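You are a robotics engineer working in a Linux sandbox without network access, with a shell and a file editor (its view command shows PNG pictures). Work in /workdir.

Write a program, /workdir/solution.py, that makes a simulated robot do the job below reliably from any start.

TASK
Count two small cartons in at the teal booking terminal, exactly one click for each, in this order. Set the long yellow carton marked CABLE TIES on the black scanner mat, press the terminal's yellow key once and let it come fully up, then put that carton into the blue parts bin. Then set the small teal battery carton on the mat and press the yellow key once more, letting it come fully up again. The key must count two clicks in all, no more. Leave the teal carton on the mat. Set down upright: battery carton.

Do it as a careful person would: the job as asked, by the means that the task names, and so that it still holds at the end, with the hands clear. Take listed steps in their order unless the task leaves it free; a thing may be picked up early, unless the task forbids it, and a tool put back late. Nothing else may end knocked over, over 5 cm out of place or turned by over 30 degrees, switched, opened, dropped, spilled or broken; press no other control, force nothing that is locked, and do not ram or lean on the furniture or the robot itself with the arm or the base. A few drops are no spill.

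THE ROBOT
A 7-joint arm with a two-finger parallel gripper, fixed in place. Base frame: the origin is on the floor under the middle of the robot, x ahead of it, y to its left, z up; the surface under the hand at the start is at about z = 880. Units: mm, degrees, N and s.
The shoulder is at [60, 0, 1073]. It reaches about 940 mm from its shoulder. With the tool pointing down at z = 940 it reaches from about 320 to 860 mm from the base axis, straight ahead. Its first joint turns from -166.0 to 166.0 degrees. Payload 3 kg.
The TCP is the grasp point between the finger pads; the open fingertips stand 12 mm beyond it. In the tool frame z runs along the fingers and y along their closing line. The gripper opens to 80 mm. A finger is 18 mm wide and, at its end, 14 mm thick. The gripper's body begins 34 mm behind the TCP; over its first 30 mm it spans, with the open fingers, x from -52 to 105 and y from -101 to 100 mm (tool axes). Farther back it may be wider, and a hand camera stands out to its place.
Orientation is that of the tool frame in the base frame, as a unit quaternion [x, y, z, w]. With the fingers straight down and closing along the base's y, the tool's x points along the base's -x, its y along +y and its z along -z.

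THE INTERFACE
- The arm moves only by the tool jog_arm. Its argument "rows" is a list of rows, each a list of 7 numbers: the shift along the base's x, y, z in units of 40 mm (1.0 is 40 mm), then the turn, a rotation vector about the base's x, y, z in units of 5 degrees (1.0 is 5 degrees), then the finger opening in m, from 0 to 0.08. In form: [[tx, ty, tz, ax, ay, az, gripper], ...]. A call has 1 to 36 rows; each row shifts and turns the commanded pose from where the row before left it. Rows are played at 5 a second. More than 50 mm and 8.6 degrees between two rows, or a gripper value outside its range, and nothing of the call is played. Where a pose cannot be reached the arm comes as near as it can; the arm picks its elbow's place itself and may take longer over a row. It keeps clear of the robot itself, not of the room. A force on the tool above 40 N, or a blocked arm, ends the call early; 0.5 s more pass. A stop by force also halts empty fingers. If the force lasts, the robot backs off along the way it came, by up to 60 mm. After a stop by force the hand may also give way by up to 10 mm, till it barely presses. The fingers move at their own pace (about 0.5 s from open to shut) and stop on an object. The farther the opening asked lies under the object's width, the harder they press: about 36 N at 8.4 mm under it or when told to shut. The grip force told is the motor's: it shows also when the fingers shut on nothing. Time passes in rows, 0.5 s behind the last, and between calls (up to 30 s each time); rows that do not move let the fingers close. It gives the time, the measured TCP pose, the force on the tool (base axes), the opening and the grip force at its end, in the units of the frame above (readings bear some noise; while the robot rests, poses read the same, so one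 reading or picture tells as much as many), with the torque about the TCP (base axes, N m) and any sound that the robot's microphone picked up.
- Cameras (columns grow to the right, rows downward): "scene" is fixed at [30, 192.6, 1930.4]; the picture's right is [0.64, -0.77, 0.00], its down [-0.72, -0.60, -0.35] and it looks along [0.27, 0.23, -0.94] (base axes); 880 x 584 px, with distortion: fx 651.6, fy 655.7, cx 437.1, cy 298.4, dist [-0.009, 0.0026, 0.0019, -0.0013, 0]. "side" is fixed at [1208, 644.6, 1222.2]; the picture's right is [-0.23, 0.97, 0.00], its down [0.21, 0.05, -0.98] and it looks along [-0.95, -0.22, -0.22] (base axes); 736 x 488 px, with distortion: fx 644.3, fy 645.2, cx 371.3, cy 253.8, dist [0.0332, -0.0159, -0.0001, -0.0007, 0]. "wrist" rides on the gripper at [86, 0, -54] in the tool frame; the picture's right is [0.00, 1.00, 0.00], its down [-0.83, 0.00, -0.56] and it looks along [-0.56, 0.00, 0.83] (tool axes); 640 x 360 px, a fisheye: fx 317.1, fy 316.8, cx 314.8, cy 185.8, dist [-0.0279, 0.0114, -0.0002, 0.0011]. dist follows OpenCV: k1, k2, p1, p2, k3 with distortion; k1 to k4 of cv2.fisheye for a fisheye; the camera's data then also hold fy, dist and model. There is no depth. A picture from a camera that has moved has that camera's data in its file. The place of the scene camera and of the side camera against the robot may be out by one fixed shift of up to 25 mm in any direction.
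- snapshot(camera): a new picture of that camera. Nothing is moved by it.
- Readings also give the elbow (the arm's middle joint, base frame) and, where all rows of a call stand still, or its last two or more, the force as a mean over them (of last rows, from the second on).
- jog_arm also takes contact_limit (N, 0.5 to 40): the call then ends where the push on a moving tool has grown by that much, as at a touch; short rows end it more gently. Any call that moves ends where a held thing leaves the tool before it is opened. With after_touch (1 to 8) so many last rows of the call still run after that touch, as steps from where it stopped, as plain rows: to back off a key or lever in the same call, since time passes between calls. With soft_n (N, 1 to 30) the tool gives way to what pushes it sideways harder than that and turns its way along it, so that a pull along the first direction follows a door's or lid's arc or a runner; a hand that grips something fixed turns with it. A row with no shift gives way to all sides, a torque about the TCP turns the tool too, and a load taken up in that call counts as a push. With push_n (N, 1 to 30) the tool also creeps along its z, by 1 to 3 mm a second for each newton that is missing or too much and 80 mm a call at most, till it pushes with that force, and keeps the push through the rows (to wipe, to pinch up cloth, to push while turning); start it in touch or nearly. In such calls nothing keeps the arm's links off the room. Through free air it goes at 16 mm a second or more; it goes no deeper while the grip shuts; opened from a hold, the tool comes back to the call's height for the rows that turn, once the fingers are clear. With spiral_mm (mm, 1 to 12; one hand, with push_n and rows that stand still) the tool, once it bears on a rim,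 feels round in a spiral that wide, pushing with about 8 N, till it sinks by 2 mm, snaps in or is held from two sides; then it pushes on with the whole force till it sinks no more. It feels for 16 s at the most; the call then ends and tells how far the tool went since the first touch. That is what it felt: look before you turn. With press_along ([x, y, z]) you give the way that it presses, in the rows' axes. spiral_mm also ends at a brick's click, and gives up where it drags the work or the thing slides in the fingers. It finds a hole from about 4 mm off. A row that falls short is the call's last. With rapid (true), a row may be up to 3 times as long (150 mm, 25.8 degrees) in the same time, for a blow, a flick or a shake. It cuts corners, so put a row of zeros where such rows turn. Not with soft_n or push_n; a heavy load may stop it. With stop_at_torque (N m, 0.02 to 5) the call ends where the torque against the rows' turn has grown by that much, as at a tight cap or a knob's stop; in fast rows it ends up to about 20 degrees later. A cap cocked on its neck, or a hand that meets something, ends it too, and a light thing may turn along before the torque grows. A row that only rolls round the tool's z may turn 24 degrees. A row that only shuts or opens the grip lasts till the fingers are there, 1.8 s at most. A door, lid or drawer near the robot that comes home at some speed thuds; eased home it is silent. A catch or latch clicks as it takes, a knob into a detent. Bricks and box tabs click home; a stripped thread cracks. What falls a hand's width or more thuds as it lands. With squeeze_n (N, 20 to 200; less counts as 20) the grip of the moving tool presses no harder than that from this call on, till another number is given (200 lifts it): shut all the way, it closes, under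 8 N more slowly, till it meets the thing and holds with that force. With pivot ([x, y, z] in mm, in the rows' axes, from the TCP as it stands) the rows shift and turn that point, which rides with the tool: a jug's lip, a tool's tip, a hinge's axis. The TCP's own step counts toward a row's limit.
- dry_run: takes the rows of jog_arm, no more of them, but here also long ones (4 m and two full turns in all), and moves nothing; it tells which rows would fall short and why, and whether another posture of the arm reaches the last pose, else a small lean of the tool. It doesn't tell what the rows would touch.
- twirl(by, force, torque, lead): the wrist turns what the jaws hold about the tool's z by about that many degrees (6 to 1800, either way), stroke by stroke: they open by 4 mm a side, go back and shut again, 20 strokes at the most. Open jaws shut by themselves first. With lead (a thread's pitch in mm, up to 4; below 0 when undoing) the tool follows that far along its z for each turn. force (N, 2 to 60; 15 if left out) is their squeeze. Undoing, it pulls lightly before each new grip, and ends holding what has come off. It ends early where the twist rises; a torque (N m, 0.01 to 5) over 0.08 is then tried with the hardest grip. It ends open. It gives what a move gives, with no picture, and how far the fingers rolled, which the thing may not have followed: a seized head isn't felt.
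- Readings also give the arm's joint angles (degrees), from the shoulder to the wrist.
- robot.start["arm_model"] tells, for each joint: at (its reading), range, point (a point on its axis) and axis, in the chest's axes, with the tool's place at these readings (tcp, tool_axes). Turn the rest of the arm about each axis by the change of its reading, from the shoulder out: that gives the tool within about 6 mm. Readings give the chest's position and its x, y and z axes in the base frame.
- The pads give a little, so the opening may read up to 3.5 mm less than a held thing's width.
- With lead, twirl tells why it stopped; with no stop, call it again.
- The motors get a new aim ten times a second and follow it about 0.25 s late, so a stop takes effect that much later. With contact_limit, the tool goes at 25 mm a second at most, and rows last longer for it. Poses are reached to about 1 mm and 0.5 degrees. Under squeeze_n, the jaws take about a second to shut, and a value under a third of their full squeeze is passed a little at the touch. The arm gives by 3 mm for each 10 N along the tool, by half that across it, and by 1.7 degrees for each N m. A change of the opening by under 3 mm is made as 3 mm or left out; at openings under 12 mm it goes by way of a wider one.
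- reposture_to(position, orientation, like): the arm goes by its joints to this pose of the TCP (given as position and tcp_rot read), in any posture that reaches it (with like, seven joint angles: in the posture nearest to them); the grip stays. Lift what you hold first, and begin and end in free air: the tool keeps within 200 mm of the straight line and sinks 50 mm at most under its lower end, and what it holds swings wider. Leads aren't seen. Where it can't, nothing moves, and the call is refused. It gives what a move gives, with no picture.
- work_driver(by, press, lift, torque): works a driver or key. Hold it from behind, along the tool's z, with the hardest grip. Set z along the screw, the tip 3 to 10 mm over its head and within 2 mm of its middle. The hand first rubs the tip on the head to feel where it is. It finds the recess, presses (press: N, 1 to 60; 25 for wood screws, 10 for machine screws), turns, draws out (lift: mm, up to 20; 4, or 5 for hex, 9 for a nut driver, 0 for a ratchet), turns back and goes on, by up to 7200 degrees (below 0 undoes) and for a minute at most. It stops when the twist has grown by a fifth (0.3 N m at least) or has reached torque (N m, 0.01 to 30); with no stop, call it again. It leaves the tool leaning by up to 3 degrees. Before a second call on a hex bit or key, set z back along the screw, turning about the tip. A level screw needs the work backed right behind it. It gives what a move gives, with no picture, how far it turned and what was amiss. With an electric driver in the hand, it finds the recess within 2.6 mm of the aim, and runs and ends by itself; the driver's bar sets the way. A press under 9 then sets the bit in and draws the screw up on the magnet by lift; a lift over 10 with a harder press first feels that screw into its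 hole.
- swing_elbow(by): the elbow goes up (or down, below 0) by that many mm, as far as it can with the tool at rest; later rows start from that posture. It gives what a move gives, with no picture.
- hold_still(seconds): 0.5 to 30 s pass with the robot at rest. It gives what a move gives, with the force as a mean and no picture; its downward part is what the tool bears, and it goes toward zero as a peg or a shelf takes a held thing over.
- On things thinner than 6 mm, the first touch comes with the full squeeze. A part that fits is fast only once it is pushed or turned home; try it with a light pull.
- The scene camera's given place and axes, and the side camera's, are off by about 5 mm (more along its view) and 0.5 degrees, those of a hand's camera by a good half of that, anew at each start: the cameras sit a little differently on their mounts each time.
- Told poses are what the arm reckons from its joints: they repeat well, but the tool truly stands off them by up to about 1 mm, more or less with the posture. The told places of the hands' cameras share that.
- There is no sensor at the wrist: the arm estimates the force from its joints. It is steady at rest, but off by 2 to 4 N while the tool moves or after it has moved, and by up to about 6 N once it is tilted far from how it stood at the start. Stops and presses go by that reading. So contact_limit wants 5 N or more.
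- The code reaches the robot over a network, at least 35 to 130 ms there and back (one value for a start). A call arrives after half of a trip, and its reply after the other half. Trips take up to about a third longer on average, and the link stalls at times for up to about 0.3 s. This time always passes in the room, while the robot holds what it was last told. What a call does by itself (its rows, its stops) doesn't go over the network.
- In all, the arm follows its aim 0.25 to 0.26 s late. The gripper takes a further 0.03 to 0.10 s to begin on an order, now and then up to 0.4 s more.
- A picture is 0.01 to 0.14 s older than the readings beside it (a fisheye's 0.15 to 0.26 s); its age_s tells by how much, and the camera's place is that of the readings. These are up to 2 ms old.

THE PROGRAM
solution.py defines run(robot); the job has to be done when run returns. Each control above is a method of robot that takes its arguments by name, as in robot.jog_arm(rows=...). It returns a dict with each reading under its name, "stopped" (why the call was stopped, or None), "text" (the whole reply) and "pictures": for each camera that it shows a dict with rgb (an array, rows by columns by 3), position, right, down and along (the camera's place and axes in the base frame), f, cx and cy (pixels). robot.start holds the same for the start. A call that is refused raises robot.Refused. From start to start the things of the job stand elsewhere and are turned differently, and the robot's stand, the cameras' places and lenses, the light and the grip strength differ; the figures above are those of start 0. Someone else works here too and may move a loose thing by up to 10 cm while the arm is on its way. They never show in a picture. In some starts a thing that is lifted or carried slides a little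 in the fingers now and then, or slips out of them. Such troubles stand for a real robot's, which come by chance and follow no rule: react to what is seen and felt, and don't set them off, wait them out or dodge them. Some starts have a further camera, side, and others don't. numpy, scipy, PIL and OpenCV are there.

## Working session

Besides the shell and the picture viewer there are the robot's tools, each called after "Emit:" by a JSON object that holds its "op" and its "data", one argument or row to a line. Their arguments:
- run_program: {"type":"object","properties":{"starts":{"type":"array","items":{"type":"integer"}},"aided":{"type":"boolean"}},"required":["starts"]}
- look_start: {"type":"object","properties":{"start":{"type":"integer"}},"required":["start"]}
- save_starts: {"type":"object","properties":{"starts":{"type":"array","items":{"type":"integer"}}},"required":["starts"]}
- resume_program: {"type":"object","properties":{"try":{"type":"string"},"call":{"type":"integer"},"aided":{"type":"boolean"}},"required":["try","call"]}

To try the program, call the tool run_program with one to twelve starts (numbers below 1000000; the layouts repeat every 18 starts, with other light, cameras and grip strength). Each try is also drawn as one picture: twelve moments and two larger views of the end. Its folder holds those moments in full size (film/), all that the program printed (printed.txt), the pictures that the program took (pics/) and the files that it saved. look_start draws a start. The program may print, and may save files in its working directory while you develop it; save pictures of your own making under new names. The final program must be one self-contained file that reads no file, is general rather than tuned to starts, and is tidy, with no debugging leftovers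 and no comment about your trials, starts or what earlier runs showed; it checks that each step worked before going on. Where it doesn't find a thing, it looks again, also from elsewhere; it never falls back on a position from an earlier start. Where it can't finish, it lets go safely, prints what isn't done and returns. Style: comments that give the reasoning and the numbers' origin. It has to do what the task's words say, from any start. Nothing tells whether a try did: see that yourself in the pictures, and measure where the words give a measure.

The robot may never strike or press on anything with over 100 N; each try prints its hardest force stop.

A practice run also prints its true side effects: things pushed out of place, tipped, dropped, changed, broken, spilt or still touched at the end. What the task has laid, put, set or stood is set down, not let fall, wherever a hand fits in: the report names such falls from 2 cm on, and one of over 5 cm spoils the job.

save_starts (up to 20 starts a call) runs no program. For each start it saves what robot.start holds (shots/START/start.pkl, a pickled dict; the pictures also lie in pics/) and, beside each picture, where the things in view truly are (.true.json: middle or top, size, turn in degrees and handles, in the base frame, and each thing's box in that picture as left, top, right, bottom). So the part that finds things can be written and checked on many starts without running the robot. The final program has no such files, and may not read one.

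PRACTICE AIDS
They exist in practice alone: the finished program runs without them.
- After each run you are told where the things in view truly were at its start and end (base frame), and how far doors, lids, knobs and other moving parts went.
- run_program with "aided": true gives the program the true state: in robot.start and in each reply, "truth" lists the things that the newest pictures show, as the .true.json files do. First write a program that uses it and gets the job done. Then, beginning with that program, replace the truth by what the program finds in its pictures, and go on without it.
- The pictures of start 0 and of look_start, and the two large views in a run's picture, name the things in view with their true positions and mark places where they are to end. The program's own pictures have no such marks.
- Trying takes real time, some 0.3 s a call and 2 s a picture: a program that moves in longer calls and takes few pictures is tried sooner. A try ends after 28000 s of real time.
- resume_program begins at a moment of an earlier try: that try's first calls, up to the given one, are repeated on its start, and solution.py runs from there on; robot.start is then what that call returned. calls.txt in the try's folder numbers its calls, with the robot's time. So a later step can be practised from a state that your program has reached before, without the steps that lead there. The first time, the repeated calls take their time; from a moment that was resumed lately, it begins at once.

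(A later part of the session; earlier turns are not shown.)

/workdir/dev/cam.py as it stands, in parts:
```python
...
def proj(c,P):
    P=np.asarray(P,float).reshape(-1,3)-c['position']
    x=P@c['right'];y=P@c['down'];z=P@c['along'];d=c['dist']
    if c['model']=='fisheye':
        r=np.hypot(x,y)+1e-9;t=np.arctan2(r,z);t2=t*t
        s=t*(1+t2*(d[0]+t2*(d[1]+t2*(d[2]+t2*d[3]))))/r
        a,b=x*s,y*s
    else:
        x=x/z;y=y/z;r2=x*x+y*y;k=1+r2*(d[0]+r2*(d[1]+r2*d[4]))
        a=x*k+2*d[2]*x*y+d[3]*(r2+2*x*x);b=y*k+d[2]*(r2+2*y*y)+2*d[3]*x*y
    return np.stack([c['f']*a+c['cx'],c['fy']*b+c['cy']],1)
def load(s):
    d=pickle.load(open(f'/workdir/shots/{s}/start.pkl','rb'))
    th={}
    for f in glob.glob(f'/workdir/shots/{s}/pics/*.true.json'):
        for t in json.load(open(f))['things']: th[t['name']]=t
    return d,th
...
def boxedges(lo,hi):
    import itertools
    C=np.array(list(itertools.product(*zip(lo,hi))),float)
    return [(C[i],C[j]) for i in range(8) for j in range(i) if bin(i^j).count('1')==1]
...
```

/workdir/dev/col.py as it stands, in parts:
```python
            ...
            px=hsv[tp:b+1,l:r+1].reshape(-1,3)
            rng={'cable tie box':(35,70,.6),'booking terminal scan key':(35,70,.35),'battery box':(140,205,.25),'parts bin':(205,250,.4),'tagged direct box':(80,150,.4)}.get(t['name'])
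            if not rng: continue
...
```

```bash
mkdir -p /workdir/src; cd /workdir/src; cat > a_geom.py <<'E'
"""Count two cartons in at the booking terminal, with one click of its key for each.

Every thing of the job has a measured solid model.  Its place is found by laying the model's
outline on the colour edges of a picture: roughly with the scene camera, and exactly with the
hand camera just before the hand acts on it.  Hand poses and routes are picked from candidates
that the arm can reach and that keep hand, wrist and load clear of those models.  Whatever ends
in a touch is done slowly and under a contact limit.

Units are mm, degrees and N; places are in the base frame unless a comment names another.
"""

import itertools

import cv2
import numpy as np
from scipy import ndimage
from scipy.spatial.transform import Rotation


class GiveUp(Exception):
    """The job cannot go on; the text says why."""


class Slipped(Exception):
    """The carton has left the fingers."""


# ---------------------------------------------------------------------------------------------
# Geometry
# ---------------------------------------------------------------------------------------------

UP = np.array([0.0, 0.0, 1.0])
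DOWNWARD = np.diag([1.0, -1.0, -1.0])  # tool axes with the fingers down and the camera along +x


def turn(axis, degrees):
    return Rotation.from_euler(axis, degrees, degrees=True).as_matrix()


def length(vector):
    return float(np.linalg.norm(vector))


def unit(vector):
    return vector / max(length(vector), 1e-9)


def bearing(vector):
    return float(np.degrees(np.arctan2(vector[1], vector[0])))


def ring(radius, count=8):
    angles = np.arange(count) * 2 * np.pi / count
    return radius * np.stack([np.cos(angles), np.sin(angles), np.zeros(count)], axis=1)


class Frame:
    """A rigid pose: origin p and axes R.  Calling it maps its own points into the parent."""

    def __init__(self, p=(0, 0, 0), R=np.eye(3)):
        self.p, self.R = np.array(p, float), np.array(R, float)

    def __call__(self, points):
        return np.asarray(points, float) @ self.R.T + self.p

    def __matmul__(self, other):
        return Frame(self(other.p), self.R @ other.R)

    def inverse(self):
        return Frame(-self.p @ self.R, self.R.T)

    def moved(self, shift):
        return Frame(self.p + shift, self.R)

    def backed(self, distance):
        """The pose drawn back along its own z, the way the fingers point."""
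        return self.moved(-distance * self.R[:, 2])

    def turn_to(self, other):
        """The rotation vector, in degrees about the base axes, from this pose to the other."""
        return Rotation.from_matrix(other.R @ self.R.T).as_rotvec(degrees=True)

    def gap_to(self, other):
        """How far two poses differ; a degree counts as 1 mm, its arc at a carton's end."""
        return max(length(other.p - self.p), length(self.turn_to(other)))


class Prism:
    """A convex solid: an anticlockwise profile in (y, z), drawn out along x."""

    def __init__(self, x_range, profile):
        profile = np.array(profile, float)
        count = len(profile)
        near, far = (np.column_stack([np.full(count, float(x)), profile]) for x in x_range)
        sides = np.roll(profile, -1, axis=0) - profile
        self.corners = np.vstack([near, far])
        self.normals = np.array([unit(np.array([0, dz, -dy])) for dy, dz in sides]
                                + [(-1, 0, 0), (1, 0, 0)])
        self.offsets = (self.corners @ self.normals.T).max(axis=0)
        self.edges = []  # both ends of each edge, and the two faces that meet in it
        for i in range(count):
            j = (i + 1) % count
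            self.edges += [(near[i], near[j], i, count), (far[i], far[j], i, count + 1),
                           (near[j], far[j], i, j)]
        # At 6 mm spacing a 3 mm bin wall cannot pass between two points unnoticed.
        self.wire = np.vstack([np.linspace(a, b, int(length(b - a) / 6) + 2)
                               for a, b, _, _ in self.edges])

    def distance(self, points):
        """Distance of the points from the solid, negative inside it."""
        over = points @ self.normals.T - self.offsets
        return np.linalg.norm(np.maximum(over, 0), axis=-1) + np.minimum(over.max(axis=-1), 0)

    def edge_samples(self, spacing):
        """Evenly spread points on the edges, with each one's direction and two faces."""
        points, directions, faces = [], [], []
        for a, b, first, second in self.edges:
            count = int(round(length(b - a) / spacing))
            points += [a + (b - a) * (k + 0.5) / count for k in range(count)]
            directions += [unit(b - a)] * count
            faces += [(first, second)] * count
        return np.array(points), np.array(directions), np.array(faces)


def block(x_range, y_range, z_range):
    (y0, y1), (z0, z1) = y_range, z_range
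    return Prism(x_range, [(y0, z0), (y1, z0), (y1, z1), (y0, z1)])


def patch(x_half, y_half):
    """A grid of points on a level rectangle round the origin."""
    return np.array([(x, y, 0.0) for x in np.linspace(-x_half, x_half, 7)
                     for y in np.linspace(-y_half, y_half, 4)])


# ---------------------------------------------------------------------------------------------
# The things.  Their sizes are measured on the equipment; their places never are assumed.
# ---------------------------------------------------------------------------------------------

BENCH = 880.0  # the working surface, as the robot's description gives it
MAT_HALF, MAT_THICKNESS = 150.0, 4.0


class Model:
    """What a thing looks like and what room it takes.  The origin is on its top.

    shape, colour: the solid whose outline shows in that colour against `ground`.
    cues: (colour, radius) rings round the origin, a quick test of where it may stand at all.
    face: (colour, points) on its top, which tell it from a mere outline.
    step, yaws: the grid of the search.  solids: what the arm has to keep clear of.
    """

    def __init__(self, shape, colour, cues, face, step, yaws, solids=None, ground=None):
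        self.shape, self.colour, self.cues, self.face = shape, colour, cues, face
        self.step, self.yaws, self.ground = step, yaws, ground
        self.solids = solids or [shape]
        self.size = np.ptp(shape.corners, axis=0)
        self.height = -shape.corners[:, 2].min()
        girth = self.size[0] + self.size[1]
        self.sparse, self.dense = shape.edge_samples(girth / 9), shape.edge_samples(girth / 50)


class Thing:
    """A model at a place.  `score` (0 to 1) tells how well a picture bore that out."""

    def __init__(self, model, frame, score=0.0):
        self.model, self.frame, self.score = model, frame, score

    def corners(self):
        return self.frame(self.model.shape.corners)

    def middle(self):
        return self.corners().mean(axis=0)


def carton_model(colour, long, wide, high):
    shape = block((-long / 2, long / 2), (-wide / 2, wide / 2), (-high, 0))
    return Model(shape, colour, [(colour, wide / 2 - 5)], (colour, patch(long / 2 - 6, wide / 2 - 5)),
                 step=5, yaws=range(0, 180, 10))


# The scanner's head (70 x 75, 395 to 440 over the mat's middle) hangs on a boom from a post
# behind the mat; all three are taken a little larger here.  The mat's y points to the post.
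MAT = Model(
    block((-MAT_HALF, MAT_HALF), (-MAT_HALF, MAT_HALF), (-MAT_THICKNESS, 0)), "black",
    [("black", 60), ("black", 115)], ("black", patch(130, 130)), step=12, yaws=range(0, 90, 5),
    solids=[block((-MAT_HALF, MAT_HALF), (-MAT_HALF, MAT_HALF), (-MAT_THICKNESS, 0)),
            block((-38, 38), (-45, 50), (386, 450)), block((-15, 15), (50, 200), (380, 450)),
            block((-32, 32), (152, 212), (-MAT_THICKNESS, 450))],
    ground="wood")

# The terminal is a desk of 260 x 160 whose panel rises from 40 to 100 toward +y.  Its origin is
# the middle of the key's cap; the second solid covers dial and power switch, the third the key.
PANEL_SLOPE = 20.5
PANEL = Frame(R=turn("x", PANEL_SLOPE))  # z stands out of the panel, against the key's travel
DESK = Prism((-220, 40), [(-38, -62), (122, -62), (122, 38), (-38, -22)])
TERMINAL = Model(
    DESK, "teal", [("key", 4), ("black", 26)],
    ("black", PANEL(patch(110, 35) + (-90, 12, -7))), step=6, yaws=range(0, 360, 3),
    solids=[DESK, block((-210, -75), (-20, 32), (-62, 32)),
            Prism((-18, 18), [(-14, -62), (14, -62), (14, 6), (-14, -5)])])

# The bin is 110 x 160 x 80 with walls of 3; toward +y its sides slope down to a low front.  The
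# two boxes of fuses in it leave no room beside them, so a carton comes to rest on their tops.
BIN_PROFILE = [(-80, -80), (80, -80), (80, -40), (42, 0), (-80, 0)]
BIN = Model(Prism((-55, 55), BIN_PROFILE), "blue", [("blue", 48)], ("blue", patch(50, 70)),
            step=8, yaws=range(0, 360, 8))
BIN_WALLS = [Prism((-55, -52), BIN_PROFILE), Prism((52, 55), BIN_PROFILE),
             block((-55, 55), (-80, -77), (-80, 0)), block((-55, 55), (77, 80), (-80, -40))]
BIN_CONTENTS = BENCH + 33  # a floor of 3 and boxes of 30

# Each carton as it should stand, then as it may lie after a fall: on its side, on its end.
TIES = [carton_model("yellow", *size) for size in ((110, 50, 40), (110, 40, 50), (50, 40, 110))]
CELLS = [carton_model("teal", *size) for size in ((75, 32, 54), (75, 54, 32), (54, 32, 75))]

MODELS = {"mat": [MAT], "terminal": [TERMINAL], "bin": [BIN], "ties": TIES, "cells": CELLS}
# The bin holds a yellow box and the terminal is teal: their pixels say nothing about a carton.
LOOKALIKE = {"ties": "bin", "cells": "terminal"}

E
cat > b_see.py <<'E'

# ---------------------------------------------------------------------------------------------
# Seeing
# ---------------------------------------------------------------------------------------------

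# Ranges of hue (degrees), saturation and value.  They are wide enough for a colour cast of some
# 12 degrees; the wood (saturation up to 0.52) stays under the cartons' yellow (0.65 and more).
COLOURS = {
    "yellow": ((36, 68), (0.60, 1), (0.18, 1)),
    "key": ((36, 68), (0.38, 1), (0.35, 1)),
    "green": ((85, 138), (0.40, 1), (0.15, 1)),
    "teal": ((146, 197), (0.30, 1), (0.10, 1)),
    "blue": ((204, 236), (0.48, 1), (0.08, 1)),
    "wood": ((15, 65), (0.12, 0.6), (0.25, 1)),
    "black": ((0, 360), (0, 0.33), (0, 0.42)),
}
FISHEYE_RIM = 325  # px from the middle; beyond it the hand camera's picture is dark
SLIDES = (0, 1, 5)  # of x, y, z and the turns about them: how a standing thing can move


class View:
    """One picture with its camera; `shift` corrects the camera's told place."""

    def __init__(self, picture, shift=0.0):
        self.camera = picture
        self.origin = np.array(picture["position"], float) + shift
        self.axes = np.array([picture["right"], picture["down"], picture["along"]], float)
        self.rgb = cv2.GaussianBlur(np.asarray(picture["rgb"], np.float32) / 255, (0, 0), 0.8)
        self.hsv = cv2.cvtColor(self.rgb, cv2.COLOR_RGB2HSV)
        self.masks = {}
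        self.clear = np.ones(self.rgb.shape[:2], np.float32)  # 0 where the picture tells nothing
        if picture.get("model") == "fisheye":
            rows, columns = np.indices(self.clear.shape)
            self.clear[np.hypot(columns - picture["cx"], rows - picture["cy"]) > FISHEYE_RIM] = 0

    def project(self, points):
        """Pixel (column, row) of each point, by OpenCV's two lens models."""
        camera, k = self.camera, self.camera.get("dist", np.zeros(5))
        x, y, z = np.moveaxis((points - self.origin) @ self.axes.T, -1, 0)
        if camera.get("model") == "fisheye":
            radius = np.hypot(x, y) + 1e-9
            angle = np.minimum(np.arctan2(radius, z), 1.6)
            s = angle ** 2
            scale = angle * (1 + s * (k[0] + s * (k[1] + s * (k[2] + s * k[3])))) / radius
            a, b = x * scale, y * scale
        else:
            x, y = x / np.maximum(z, 1), y / np.maximum(z, 1)
            s = np.minimum(x * x + y * y, 1.5)  # farther out the polynomial would fold back
            scale = 1 + s * (k[0] + s * (k[1] + s * k[4]))
            a = x * scale + 2 * k[2] * x * y + k[3] * (s + 2 * x * x)
            b = y * scale + k[2] * (s + 2 * y * y) + 2 * k[3] * x * y
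        return np.stack([camera["f"] * a + camera["cx"],
                         camera.get("fy", camera["f"]) * b + camera["cy"]], axis=-1)

    def pixels_per_mm(self, points):
        return self.camera["f"] / np.linalg.norm(points - self.origin, axis=-1)

    def mask(self, colour):
        if colour not in self.masks:
            low, high = np.array(COLOURS[colour], float).T
            self.masks[colour] = (cv2.inRange(self.hsv, low, high + 1e-3) > 0).astype(np.float32)
        return self.masks[colour]

    def without(self, solids, border=4):
        """This view, with the picture left out of account where the (frame, solid) pairs show."""
        covered = np.zeros(self.clear.shape, np.uint8)
        for frame, solid in solids:
            pixels = np.clip(self.project(frame(solid.wire)), -5000, 5000).astype(np.int32)
            cv2.fillConvexPoly(covered, cv2.convexHull(pixels), 1)
        covered = cv2.dilate(covered, np.ones((2 * border + 1,) * 2, np.uint8))
        rest = copy.copy(self)
        rest.clear = self.clear * (1 - covered)
        return rest

    def share(self, colour, points):
        """The share of the points (last axis but one) in view that show the colour, and of
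        all the points the share that is in view."""
        pixels = self.project(points)
        clear = sample(self.clear, pixels)
        hits = (sample(self.mask(colour), pixels) * clear).sum(axis=-1)
        return hits / np.maximum(clear.sum(axis=-1), 1e-6), clear.mean(axis=-1)


def sample(image, pixels):
    """The image between its pixels; 0 outside it."""
    return ndimage.map_coordinates(image, [pixels[..., 1], pixels[..., 0]], order=1)


def outline(view, model, samples, places, axes):
    """For many poses at once: the edge samples' pixels, their outward normals in the picture,
    and which of them lie on the outline, between a face seen and a face turned away."""
    points, directions, faces = samples
    eyes = np.einsum("ni,nij->nj", view.origin - places, axes)
    facing = eyes @ model.shape.normals.T > model.shape.offsets
    on_outline = facing[:, faces[:, 0]] != facing[:, faces[:, 1]]

    def pixels_of(local):
        return view.project(local @ axes.transpose(0, 2, 1) + places[:, None])

    pixels = pixels_of(points)
    along = pixels_of(points + directions) - pixels
    normals = along[..., ::-1] * (1, -1) / (np.linalg.norm(along, axis=-1, keepdims=True) + 1e-9)
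    outward = pixels - pixels_of(points + 0.02 * (model.shape.corners.mean(axis=0) - points))
    normals *= np.sign((normals * outward).sum(axis=-1, keepdims=True))
    return pixels, normals, on_outline


def rate(view, model, samples, places, axes, slack):
    """Score poses from 0 to 1: the model's colour has to end within `slack` mm of its outline,
    and its top has to show.  What is out of view counts as half borne out."""
    pixels, normals, on_outline = outline(view, model, samples, places, axes)
    probe = normals * np.maximum(slack * view.pixels_per_mm(places), 2.5)[:, None, None]
    mask = view.mask(model.colour)
    inside = np.max([sample(mask, pixels - depth * probe) for depth in (0.3, 1, 1.7)], axis=0)
    ground = view.mask(model.ground) if model.ground else 1 - mask
    clear = sample(view.clear, pixels + probe) * sample(view.clear, pixels - probe)
    borne_out = inside * sample(ground, pixels + probe) * clear + 0.4 * (1 - clear)
    edges = (borne_out * on_outline).sum(axis=1) / np.maximum(on_outline.sum(axis=1), 1)
    colour, points = model.face
    face, _ = view.share(colour, points @ axes.transpose(0, 2, 1) + places[:, None])
    # Print and contents cover up to 0.4 of a top.
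    return edges * np.minimum(0.3 + face / 0.6 * 0.7, 1)


def edge_offsets(view, model, pixels, normals, reach):
    """How far out along each normal the model's colour ends (px), and how distinct that is."""
    steps = np.arange(-reach - 2, reach + 2.1, 0.5)
    line = pixels[:, None] + steps[None, :, None] * normals[:, None]
    mask = sample(view.mask(model.colour), line)
    drop = np.maximum(mask[:, :-8] + mask[:, 2:-6] - mask[:, 6:-2] - mask[:, 8:], 0) / 2
    clear = sample(view.clear, line)
    drop *= (clear[:, :-8] > 0.99) & (clear[:, 8:] > 0.99)
    # A threshold only says which edge is meant; the steepest change of colour says where it is.
    rgb = np.stack([sample(view.rgb[..., channel], line) for channel in range(3)], axis=-1)
    change = np.linalg.norm(rgb[:, 5:-3] - rgb[:, 3:-5], axis=-1)
    steps = steps[4:-4]
    best = np.argmax(np.minimum(drop, 0.5) * change / (1 + (steps / reach) ** 2), axis=1)
    return steps[best], drop[np.arange(len(best)), best]


def refine(view, thing, freedoms=SLIDES, slack=None):
    """Move the thing, in its own axes and the given freedoms, till its outline lies on the edges."""
    model, frame = thing.model, thing.frame
    slack = slack or 1.6 * model.step

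    def nudged(amounts):
        twist = np.zeros(6)
        twist[list(freedoms)] = amounts
        return frame @ Frame(twist[:3], Rotation.from_rotvec(twist[3:], degrees=True).as_matrix())

    for share in (1, 1, 0.6, 0.35, 0.2):
        pixels, normals, on_outline = (
            part[0] for part in outline(view, model, model.dense, frame.p[None], frame.R[None]))
        points, pixels, normals = model.dense[0][on_outline], pixels[on_outline], normals[on_outline]
        reach = max(share * slack * view.pixels_per_mm(thing.middle()), 3)
        offsets, distinct = edge_offsets(view, model, pixels, normals, reach)
        effect = np.stack([((view.project(nudged(one)(points)) - pixels) * normals).sum(axis=1)
                           for one in np.eye(len(freedoms))], axis=1)
        amounts = np.zeros(len(freedoms))
        for _ in range(5):  # reweighting lets edges of print or of other things drop out
            misfit = (offsets - effect @ amounts) / max(reach / 4, 1)
            weighted = effect.T * (distinct > 0.3) / (1 + misfit ** 2)
            # The damping holds still a freedom about which the picture says nothing.
            amounts = np.linalg.solve(weighted @ effect + 0.05 * np.eye(len(freedoms)),
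                                      weighted @ offsets)
        frame = nudged(amounts)
    score = rate(view, model, model.dense, frame.p[None], frame.R[None], 2.0)[0]
    return Thing(model, frame, score)


def search(view, model, floor, around, radius):
    """The best fit of the model standing on `floor` within `radius` of a point, or None."""
    span = np.arange(-radius, radius + 1, model.step)
    grid = np.stack(np.meshgrid(span, span), axis=-1).reshape(-1, 2)
    grid = grid[np.linalg.norm(grid, axis=1) <= radius] + around[:2]
    places = np.column_stack([grid, np.full(len(grid), floor + model.height)])
    places = places[sample(view.clear, view.project(places)) > 0.5]
    hint = np.ones(len(places))
    for colour, spread in model.cues:
        hint = np.minimum(hint, view.share(colour, places[:, None] + ring(spread))[0])
    likeliest = np.argsort(-hint)[:700]  # several times the grid points that a thing covers
    places = places[likeliest[hint[likeliest] > 0.45]]
    if not len(places):
        return None
    starts = []
    for yaw in model.yaws:
        axes = turn("z", yaw)
        scores = rate(view, model, model.sparse, places, np.tile(axes, (len(places), 1, 1)), model.step)
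        starts.append(Thing(model, Frame(places[np.argmax(scores)], axes), scores.max()))
    starts.sort(key=lambda start: -start.score)
    return max((refine(view, start) for start in starts[:4]), key=lambda fit: fit.score)

E
sed -i 's/^import itertools/import copy\nimport itertools/' a_geom.py
cat > ../dev/tp.py <<'E'
import sys,time
from cam import load,frame,np,cv2,json
exec(open('../src/a_geom.py').read()+open('../src/b_see.py').read())
def one(s):
    d,th=load(s);o,R=frame(th);yaw=th['scanner mat']['yaw'];out=[]
    T={'mat':(o,yaw,90),'terminal':(o+R@[-230,80,0],yaw,360),'bin':(o+R@[280,-38,0],yaw,360),'ties':(th['cable tie box']['centre'],th['cable tie box']['yaw'],180),'cells':(th['battery box']['centre'],th['battery box']['yaw'],180)}
    for cn in('scene','wrist'):
        v=View(d['pictures'][cn]);F={};t0=time.time()
        for n,ms in MODELS.items():
            vv=v
            if F.get(LOOKALIKE.get(n)) and F[LOOKALIKE[n]].score>.5: k=F[LOOKALIKE[n]];vv=v.without([(k.frame,k.model.shape)])
            f=F[n]=search(vv,ms[0],BENCH,np.array([60,0,0.]),1100)
            if f is None: out.append((s,cn,n,0,999,999,999));continue
            e=(f.frame.p-T[n][0])[:2];m=T[n][2];ey=(bearing(f.frame.R[:,0])-T[n][1]+m/2)%m-m/2
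            out.append((s,cn,n,f.score,e[0],e[1],ey))
    return out,time.time()-t0
if __name__=='__main__':
    from multiprocessing import Pool
    r=Pool(2).map(one,range(int(sys.argv[1]),int(sys.argv[2])));print('time',np.mean([t for _,t in r]))
    r=[x for o,_ in r for x in o]
    for cn in('scene','wrist'):
        for n in MODELS:
            L=[x for x in r if x[1]==cn and x[2]==n];lim=40 if cn=='scene' else 15
            g=[x for x in L if np.hypot(x[4],x[5])<lim and abs(x[6])<8];b=[x for x in L if x not in g]
            a=np.array([x[3:] for x in g])
            print(cn,n,len(g),'scores',np.percentile(a[:,0],[0,5,50]).round(2),'rms',np.sqrt((a[:,1:]**2).mean(0)).round(1),'max',np.abs(a[:,1:]).max(0).round(1),'bad',[(x[0],round(float(x[3]),2),int(np.hypot(x[4],x[5])),int(x[6])) for x in sorted(b,key=lambda x:-x[3])[:5]])
E
cd ../dev; time OMP_NUM_THREADS=1 python3 tp.py 0 78
```

```text
time 0.9465663310809013
scene mat 78 scores [0.5  0.73 0.93] rms [8.  8.1 0.4] max [16.6 18.9  1.1] bad []
scene terminal 78 scores [0.31 0.55 0.79] rms [10.2  9.3  0.5] max [32.3 19.2  1.1] bad []
scene bin 73 scores [0.55 0.58 0.84] rms [9.4 8.3 0.6] max [24.1 19.2  1.4] bad [(54, 0.96, 8, -179), (63, 0.95, 4, 179), (74, 0.88, 8, -175), (18, 0.85, 23, -179), (28, 0.83, 17, 179)]
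scene ties 78 scores [0.48 0.65 0.98] rms [10.5  9.4  1.4] max [31.9 18.6  3.9] bad []
scene cells 73 scores [0.47 0.63 0.9 ] rms [9.2 9.2 2.8] max [22.9 21.5  7.9] bad [(32, 0.81, 27, 9), (41, 0.79, 15, 12), (31, 0.77, 15, 10), (53, 0.73, 14, 9), (56, 0.7, 32, 13)]
wrist mat 77 scores [0.55 0.67 0.87] rms [3.  2.7 0.2] max [ 7.  11.8  0.6] bad [(28, 0.91, 910, -40)]
wrist terminal 55 scores [0.44 0.58 0.89] rms [3.9 4.5 0.3] max [10.9 12.9  1.1] bad [(70, 0.33, 137, 42), (42, 0.33, 114, 102), (1, 0.32, 210, 36), (68, 0.32, 80, 9), (72, 0.31, 106, 36)]
wrist bin 56 scores [0.29 0.53 0.85] rms [5.4 3.9 1.3] max [14.   8.5  3.1] bad [(21, 0.53, 34, -23), (29, 0.48, 32, 82), (67, 0.44, 57, -96), (55, 0.44, 49, 5), (32, 0.4, 34, 77)]
wrist ties 52 scores [0.52 0.62 0.81] rms [3.6 3.4 1.5] max [9.5 9.1 4.9] bad [(29, 0.7, 7, -12), (47, 0.65, 6, 12), (69, 0.6, 6, -11), (71, 0.43, 45, 68), (7, 0.35, 25, -2)]
wrist cells 62 scores [0.48 0.51 0.61] rms [4.7 3.9 2.1] max [10.4 10.9  7.4] bad [(61, 0.75, 17, 0), (57, 0.72, 22, 0), (59, 0.63, 341, -32), (34, 0.62, 6, 14), (71, 0.6, 3, -9)]
real	1m20.731s
user	2m32.447s
sys	0m3.623s
```

```bash
cd /workdir; ls src dev runs; cat > dev/show.py <<'E'
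import sys
from cam import load,frame,np,cv2,json
exec(open('/workdir/src/a_geom.py').read()+open('/workdir/src/b_see.py').read())
def tile(v,f,size=300,label=''):
    m=f.model;px,nr,on=(a[0] for a in outline(v,m,m.dense,f.frame.p[None],f.frame.R[None]));px=px[on]
    c=(px.min(0)+px.max(0))/2;w=max(np.ptp(px,axis=0).max()*1.5,40);k=size/w
    M=np.array([[k,0,size/2-k*c[0]],[0,k,size/2-k*c[1]]])
    im=cv2.warpAffine(cv2.cvtColor(np.asarray(v.camera['rgb']),cv2.COLOR_RGB2BGR),M,(size,size),flags=cv2.INTER_CUBIC)
    for p in px@M[:,:2].T+M[:,2]: cv2.circle(im,(int(p[0]),int(p[1])),1,(0,0,255),-1)
    cv2.putText(im,f'{label} {f.score:.2f}',(4,16),0,.5,(255,0,255),2);return im
def sheet(T,cols,out):
    while len(T)%cols:T.append(np.zeros_like(T[0]))
    cv2.imwrite(out,np.vstack([np.hstack(T[i:i+cols]) for i in range(0,len(T),cols)]))
if __name__=='__main__':
    T=[]
    for a in sys.argv[1:]:
        s,cn,n=a.split(',');d,th=load(int(s));v=View(d['pictures'][cn])
        T.append(tile(v,search(v,MODELS[n][0],BENCH,np.array([60,0,0.]),1100),label=a))
    sheet(T,5,'/workdir/v/a.png')
E
cd dev; python3 show.py 54,scene,bin 63,scene,bin 74,scene,bin 32,scene,cells 41,scene,cells 31,scene,cells 56,scene,cells 28,wrist,mat 29,wrist,ties 47,wrist,ties 61,wrist,cells 57,wrist,cells 59,wrist,cells 34,wrist,cells 71,wrist,cells
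```

```text
dev:
base.py
cam.py
col.py
g1.py
g2.py
g3.py
mont.py
tp.py

runs:
002_start0
003_start0
004_start0
005_start9

src:
a_geom.py
b_see.py
```

View /workdir/v/a.png

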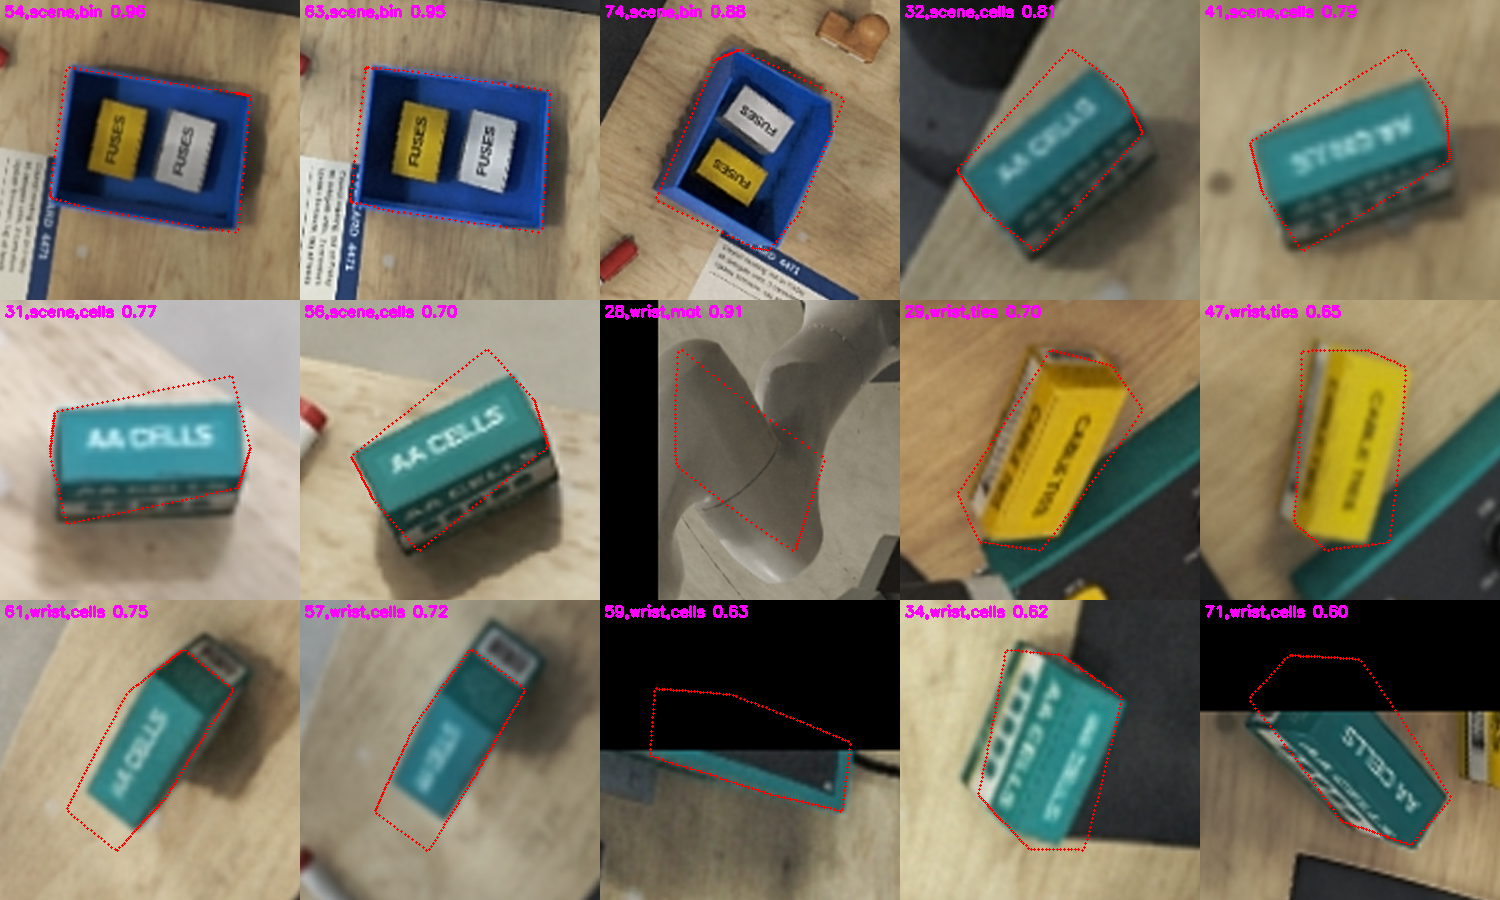

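```bash
cd /workdir; cat src/a_geom.py
```

```text
"""Count two cartons in at the booking terminal, with one click of its key for each.

Every thing of the job has a measured solid model.  Its place is found by laying the model's
outline on the colour edges of a picture: roughly with the scene camera, and exactly with the
hand camera just before the hand acts on it.  Hand poses and routes are picked from candidates
that the arm can reach and that keep hand, wrist and load clear of those models.  Whatever ends
in a touch is done slowly and under a contact limit.

Units are mm, degrees and N; places are in the base frame unless a comment names another.
"""

import copy
import itertools

import cv2
import numpy as np
from scipy import ndimage
from scipy.spatial.transform import Rotation


class GiveUp(Exception):
    """The job cannot go on; the text says why."""


class Slipped(Exception):
    """The carton has left the fingers."""


# ---------------------------------------------------------------------------------------------
# Geometry
# ---------------------------------------------------------------------------------------------

UP = np.array([0.0, 0.0, 1.0])
DOWNWARD = np.diag([1.0, -1.0, -1.0])  # tool axes with the fingers down and the camera along +x


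def turn(axis, degrees):
    return Rotation.from_euler(axis, degrees, degrees=True).as_matrix()


def length(vector):
    return float(np.linalg.norm(vector))


def unit(vector):
    return vector / max(length(vector), 1e-9)


def bearing(vector):
    return float(np.degrees(np.arctan2(vector[1], vector[0])))


def ring(radius, count=8):
    angles = np.arange(count) * 2 * np.pi / count
    return radius * np.stack([np.cos(angles), np.sin(angles), np.zeros(count)], axis=1)


class Frame:
    """A rigid pose: origin p and axes R.  Calling it maps its own points into the parent."""

    def __init__(self, p=(0, 0, 0), R=np.eye(3)):
        self.p, self.R = np.array(p, float), np.array(R, float)

    def __call__(self, points):
        return np.asarray(points, float) @ self.R.T + self.p

    def __matmul__(self, other):
        return Frame(self(other.p), self.R @ other.R)

    def inverse(self):
        return Frame(-self.p @ self.R, self.R.T)

    def moved(self, shift):
        return Frame(self.p + shift, self.R)

    def backed(self, distance):
        """The pose drawn back along its own z, the way the fingers point."""
        return self.moved(-distance * self.R[:, 2])

    def turn_to(self, other):
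        """The rotation vector, in degrees about the base axes, from this pose to the other."""
        return Rotation.from_matrix(other.R @ self.R.T).as_rotvec(degrees=True)

    def gap_to(self, other):
        """How far two poses differ; a degree counts as 1 mm, its arc at a carton's end."""
        return max(length(other.p - self.p), length(self.turn_to(other)))


class Prism:
    """A convex solid: an anticlockwise profile in (y, z), drawn out along x."""

    def __init__(self, x_range, profile):
        profile = np.array(profile, float)
        count = len(profile)
        near, far = (np.column_stack([np.full(count, float(x)), profile]) for x in x_range)
        sides = np.roll(profile, -1, axis=0) - profile
        self.corners = np.vstack([near, far])
        self.normals = np.array([unit(np.array([0, dz, -dy])) for dy, dz in sides]
                                + [(-1, 0, 0), (1, 0, 0)])
        self.offsets = (self.corners @ self.normals.T).max(axis=0)
        self.edges = []  # both ends of each edge, and the two faces that meet in it
        for i in range(count):
            j = (i + 1) % count
            self.edges += [(near[i], near[j], i, count), (far[i], far[j], i, count + 1),
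                           (near[j], far[j], i, j)]
        # At 6 mm spacing a 3 mm bin wall cannot pass between two points unnoticed.
        self.wire = np.vstack([np.linspace(a, b, int(length(b - a) / 6) + 2)
                               for a, b, _, _ in self.edges])

    def distance(self, points):
        """Distance of the points from the solid, negative inside it."""
        over = points @ self.normals.T - self.offsets
        return np.linalg.norm(np.maximum(over, 0), axis=-1) + np.minimum(over.max(axis=-1), 0)

    def edge_samples(self, spacing):
        """Evenly spread points on the edges, with each one's direction and two faces."""
        points, directions, faces = [], [], []
        for a, b, first, second in self.edges:
            count = int(round(length(b - a) / spacing))
            points += [a + (b - a) * (k + 0.5) / count for k in range(count)]
            directions += [unit(b - a)] * count
            faces += [(first, second)] * count
        return np.array(points), np.array(directions), np.array(faces)


def block(x_range, y_range, z_range):
    (y0, y1), (z0, z1) = y_range, z_range
    return Prism(x_range, [(y0, z0), (y1, z0), (y1, z1), (y0, z1)])


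def patch(x_half, y_half):
    """A grid of points on a level rectangle round the origin."""
    return np.array([(x, y, 0.0) for x in np.linspace(-x_half, x_half, 7)
                     for y in np.linspace(-y_half, y_half, 4)])


# ---------------------------------------------------------------------------------------------
# The things.  Their sizes are measured on the equipment; their places never are assumed.
# ---------------------------------------------------------------------------------------------

BENCH = 880.0  # the working surface, as the robot's description gives it
MAT_HALF, MAT_THICKNESS = 150.0, 4.0


class Model:
    """What a thing looks like and what room it takes.  The origin is on its top.

    shape, colour: the solid whose outline shows in that colour against `ground`.
    cues: (colour, radius) rings round the origin, a quick test of where it may stand at all.
    face: (colour, points) on its top, which tell it from a mere outline.
    step, yaws: the grid of the search.  solids: what the arm has to keep clear of.
    """

    def __init__(self, shape, colour, cues, face, step, yaws, solids=None, ground=None):
        self.shape, self.colour, self.cues, self.face = shape, colour, cues, face
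        self.step, self.yaws, self.ground = step, yaws, ground
        self.solids = solids or [shape]
        self.size = np.ptp(shape.corners, axis=0)
        self.height = -shape.corners[:, 2].min()
        girth = self.size[0] + self.size[1]
        self.sparse, self.dense = shape.edge_samples(girth / 9), shape.edge_samples(girth / 50)


class Thing:
    """A model at a place.  `score` (0 to 1) tells how well a picture bore that out."""

    def __init__(self, model, frame, score=0.0):
        self.model, self.frame, self.score = model, frame, score

    def corners(self):
        return self.frame(self.model.shape.corners)

    def middle(self):
        return self.corners().mean(axis=0)


def carton_model(colour, long, wide, high):
    shape = block((-long / 2, long / 2), (-wide / 2, wide / 2), (-high, 0))
    return Model(shape, colour, [(colour, wide / 2 - 5)], (colour, patch(long / 2 - 6, wide / 2 - 5)),
                 step=5, yaws=range(0, 180, 10))


# The scanner's head (70 x 75, 395 to 440 over the mat's middle) hangs on a boom from a post
# behind the mat; all three are taken a little larger here.  The mat's y points to the post.
MAT = Model(
    block((-MAT_HALF, MAT_HALF), (-MAT_HALF, MAT_HALF), (-MAT_THICKNESS, 0)), "black",
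    [("black", 60), ("black", 115)], ("black", patch(130, 130)), step=12, yaws=range(0, 90, 5),
    solids=[block((-MAT_HALF, MAT_HALF), (-MAT_HALF, MAT_HALF), (-MAT_THICKNESS, 0)),
            block((-38, 38), (-45, 50), (386, 450)), block((-15, 15), (50, 200), (380, 450)),
            block((-32, 32), (152, 212), (-MAT_THICKNESS, 450))],
    ground="wood")

# The terminal is a desk of 260 x 160 whose panel rises from 40 to 100 toward +y.  Its origin is
# the middle of the key's cap; the second solid covers dial and power switch, the third the key.
PANEL_SLOPE = 20.5
PANEL = Frame(R=turn("x", PANEL_SLOPE))  # z stands out of the panel, against the key's travel
DESK = Prism((-220, 40), [(-38, -62), (122, -62), (122, 38), (-38, -22)])
TERMINAL = Model(
    DESK, "teal", [("key", 4), ("black", 26)],
    ("black", PANEL(patch(110, 35) + (-90, 12, -7))), step=6, yaws=range(0, 360, 3),
    solids=[DESK, block((-210, -75), (-20, 32), (-62, 32)),
            Prism((-18, 18), [(-14, -62), (14, -62), (14, 6), (-14, -5)])])

# The bin is 110 x 160 x 80 with walls of 3; toward +y its sides slope down to a low front.  The
# two boxes of fuses in it leave no room beside them, so a carton comes to rest on their tops.
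BIN_PROFILE = [(-80, -80), (80, -80), (80, -40), (42, 0), (-80, 0)]
BIN = Model(Prism((-55, 55), BIN_PROFILE), "blue", [("blue", 48)], ("blue", patch(50, 70)),
            step=8, yaws=range(0, 360, 8))
BIN_WALLS = [Prism((-55, -52), BIN_PROFILE), Prism((52, 55), BIN_PROFILE),
             block((-55, 55), (-80, -77), (-80, 0)), block((-55, 55), (77, 80), (-80, -40))]
BIN_CONTENTS = BENCH + 33  # a floor of 3 and boxes of 30

# Each carton as it should stand, then as it may lie after a fall: on its side, on its end.
TIES = [carton_model("yellow", *size) for size in ((110, 50, 40), (110, 40, 50), (50, 40, 110))]
CELLS = [carton_model("teal", *size) for size in ((75, 32, 54), (75, 54, 32), (54, 32, 75))]

MODELS = {"mat": [MAT], "terminal": [TERMINAL], "bin": [BIN], "ties": TIES, "cells": CELLS}
# The bin holds a yellow box and the terminal is teal: their pixels say nothing about a carton.
LOOKALIKE = {"ties": "bin", "cells": "terminal"}
```

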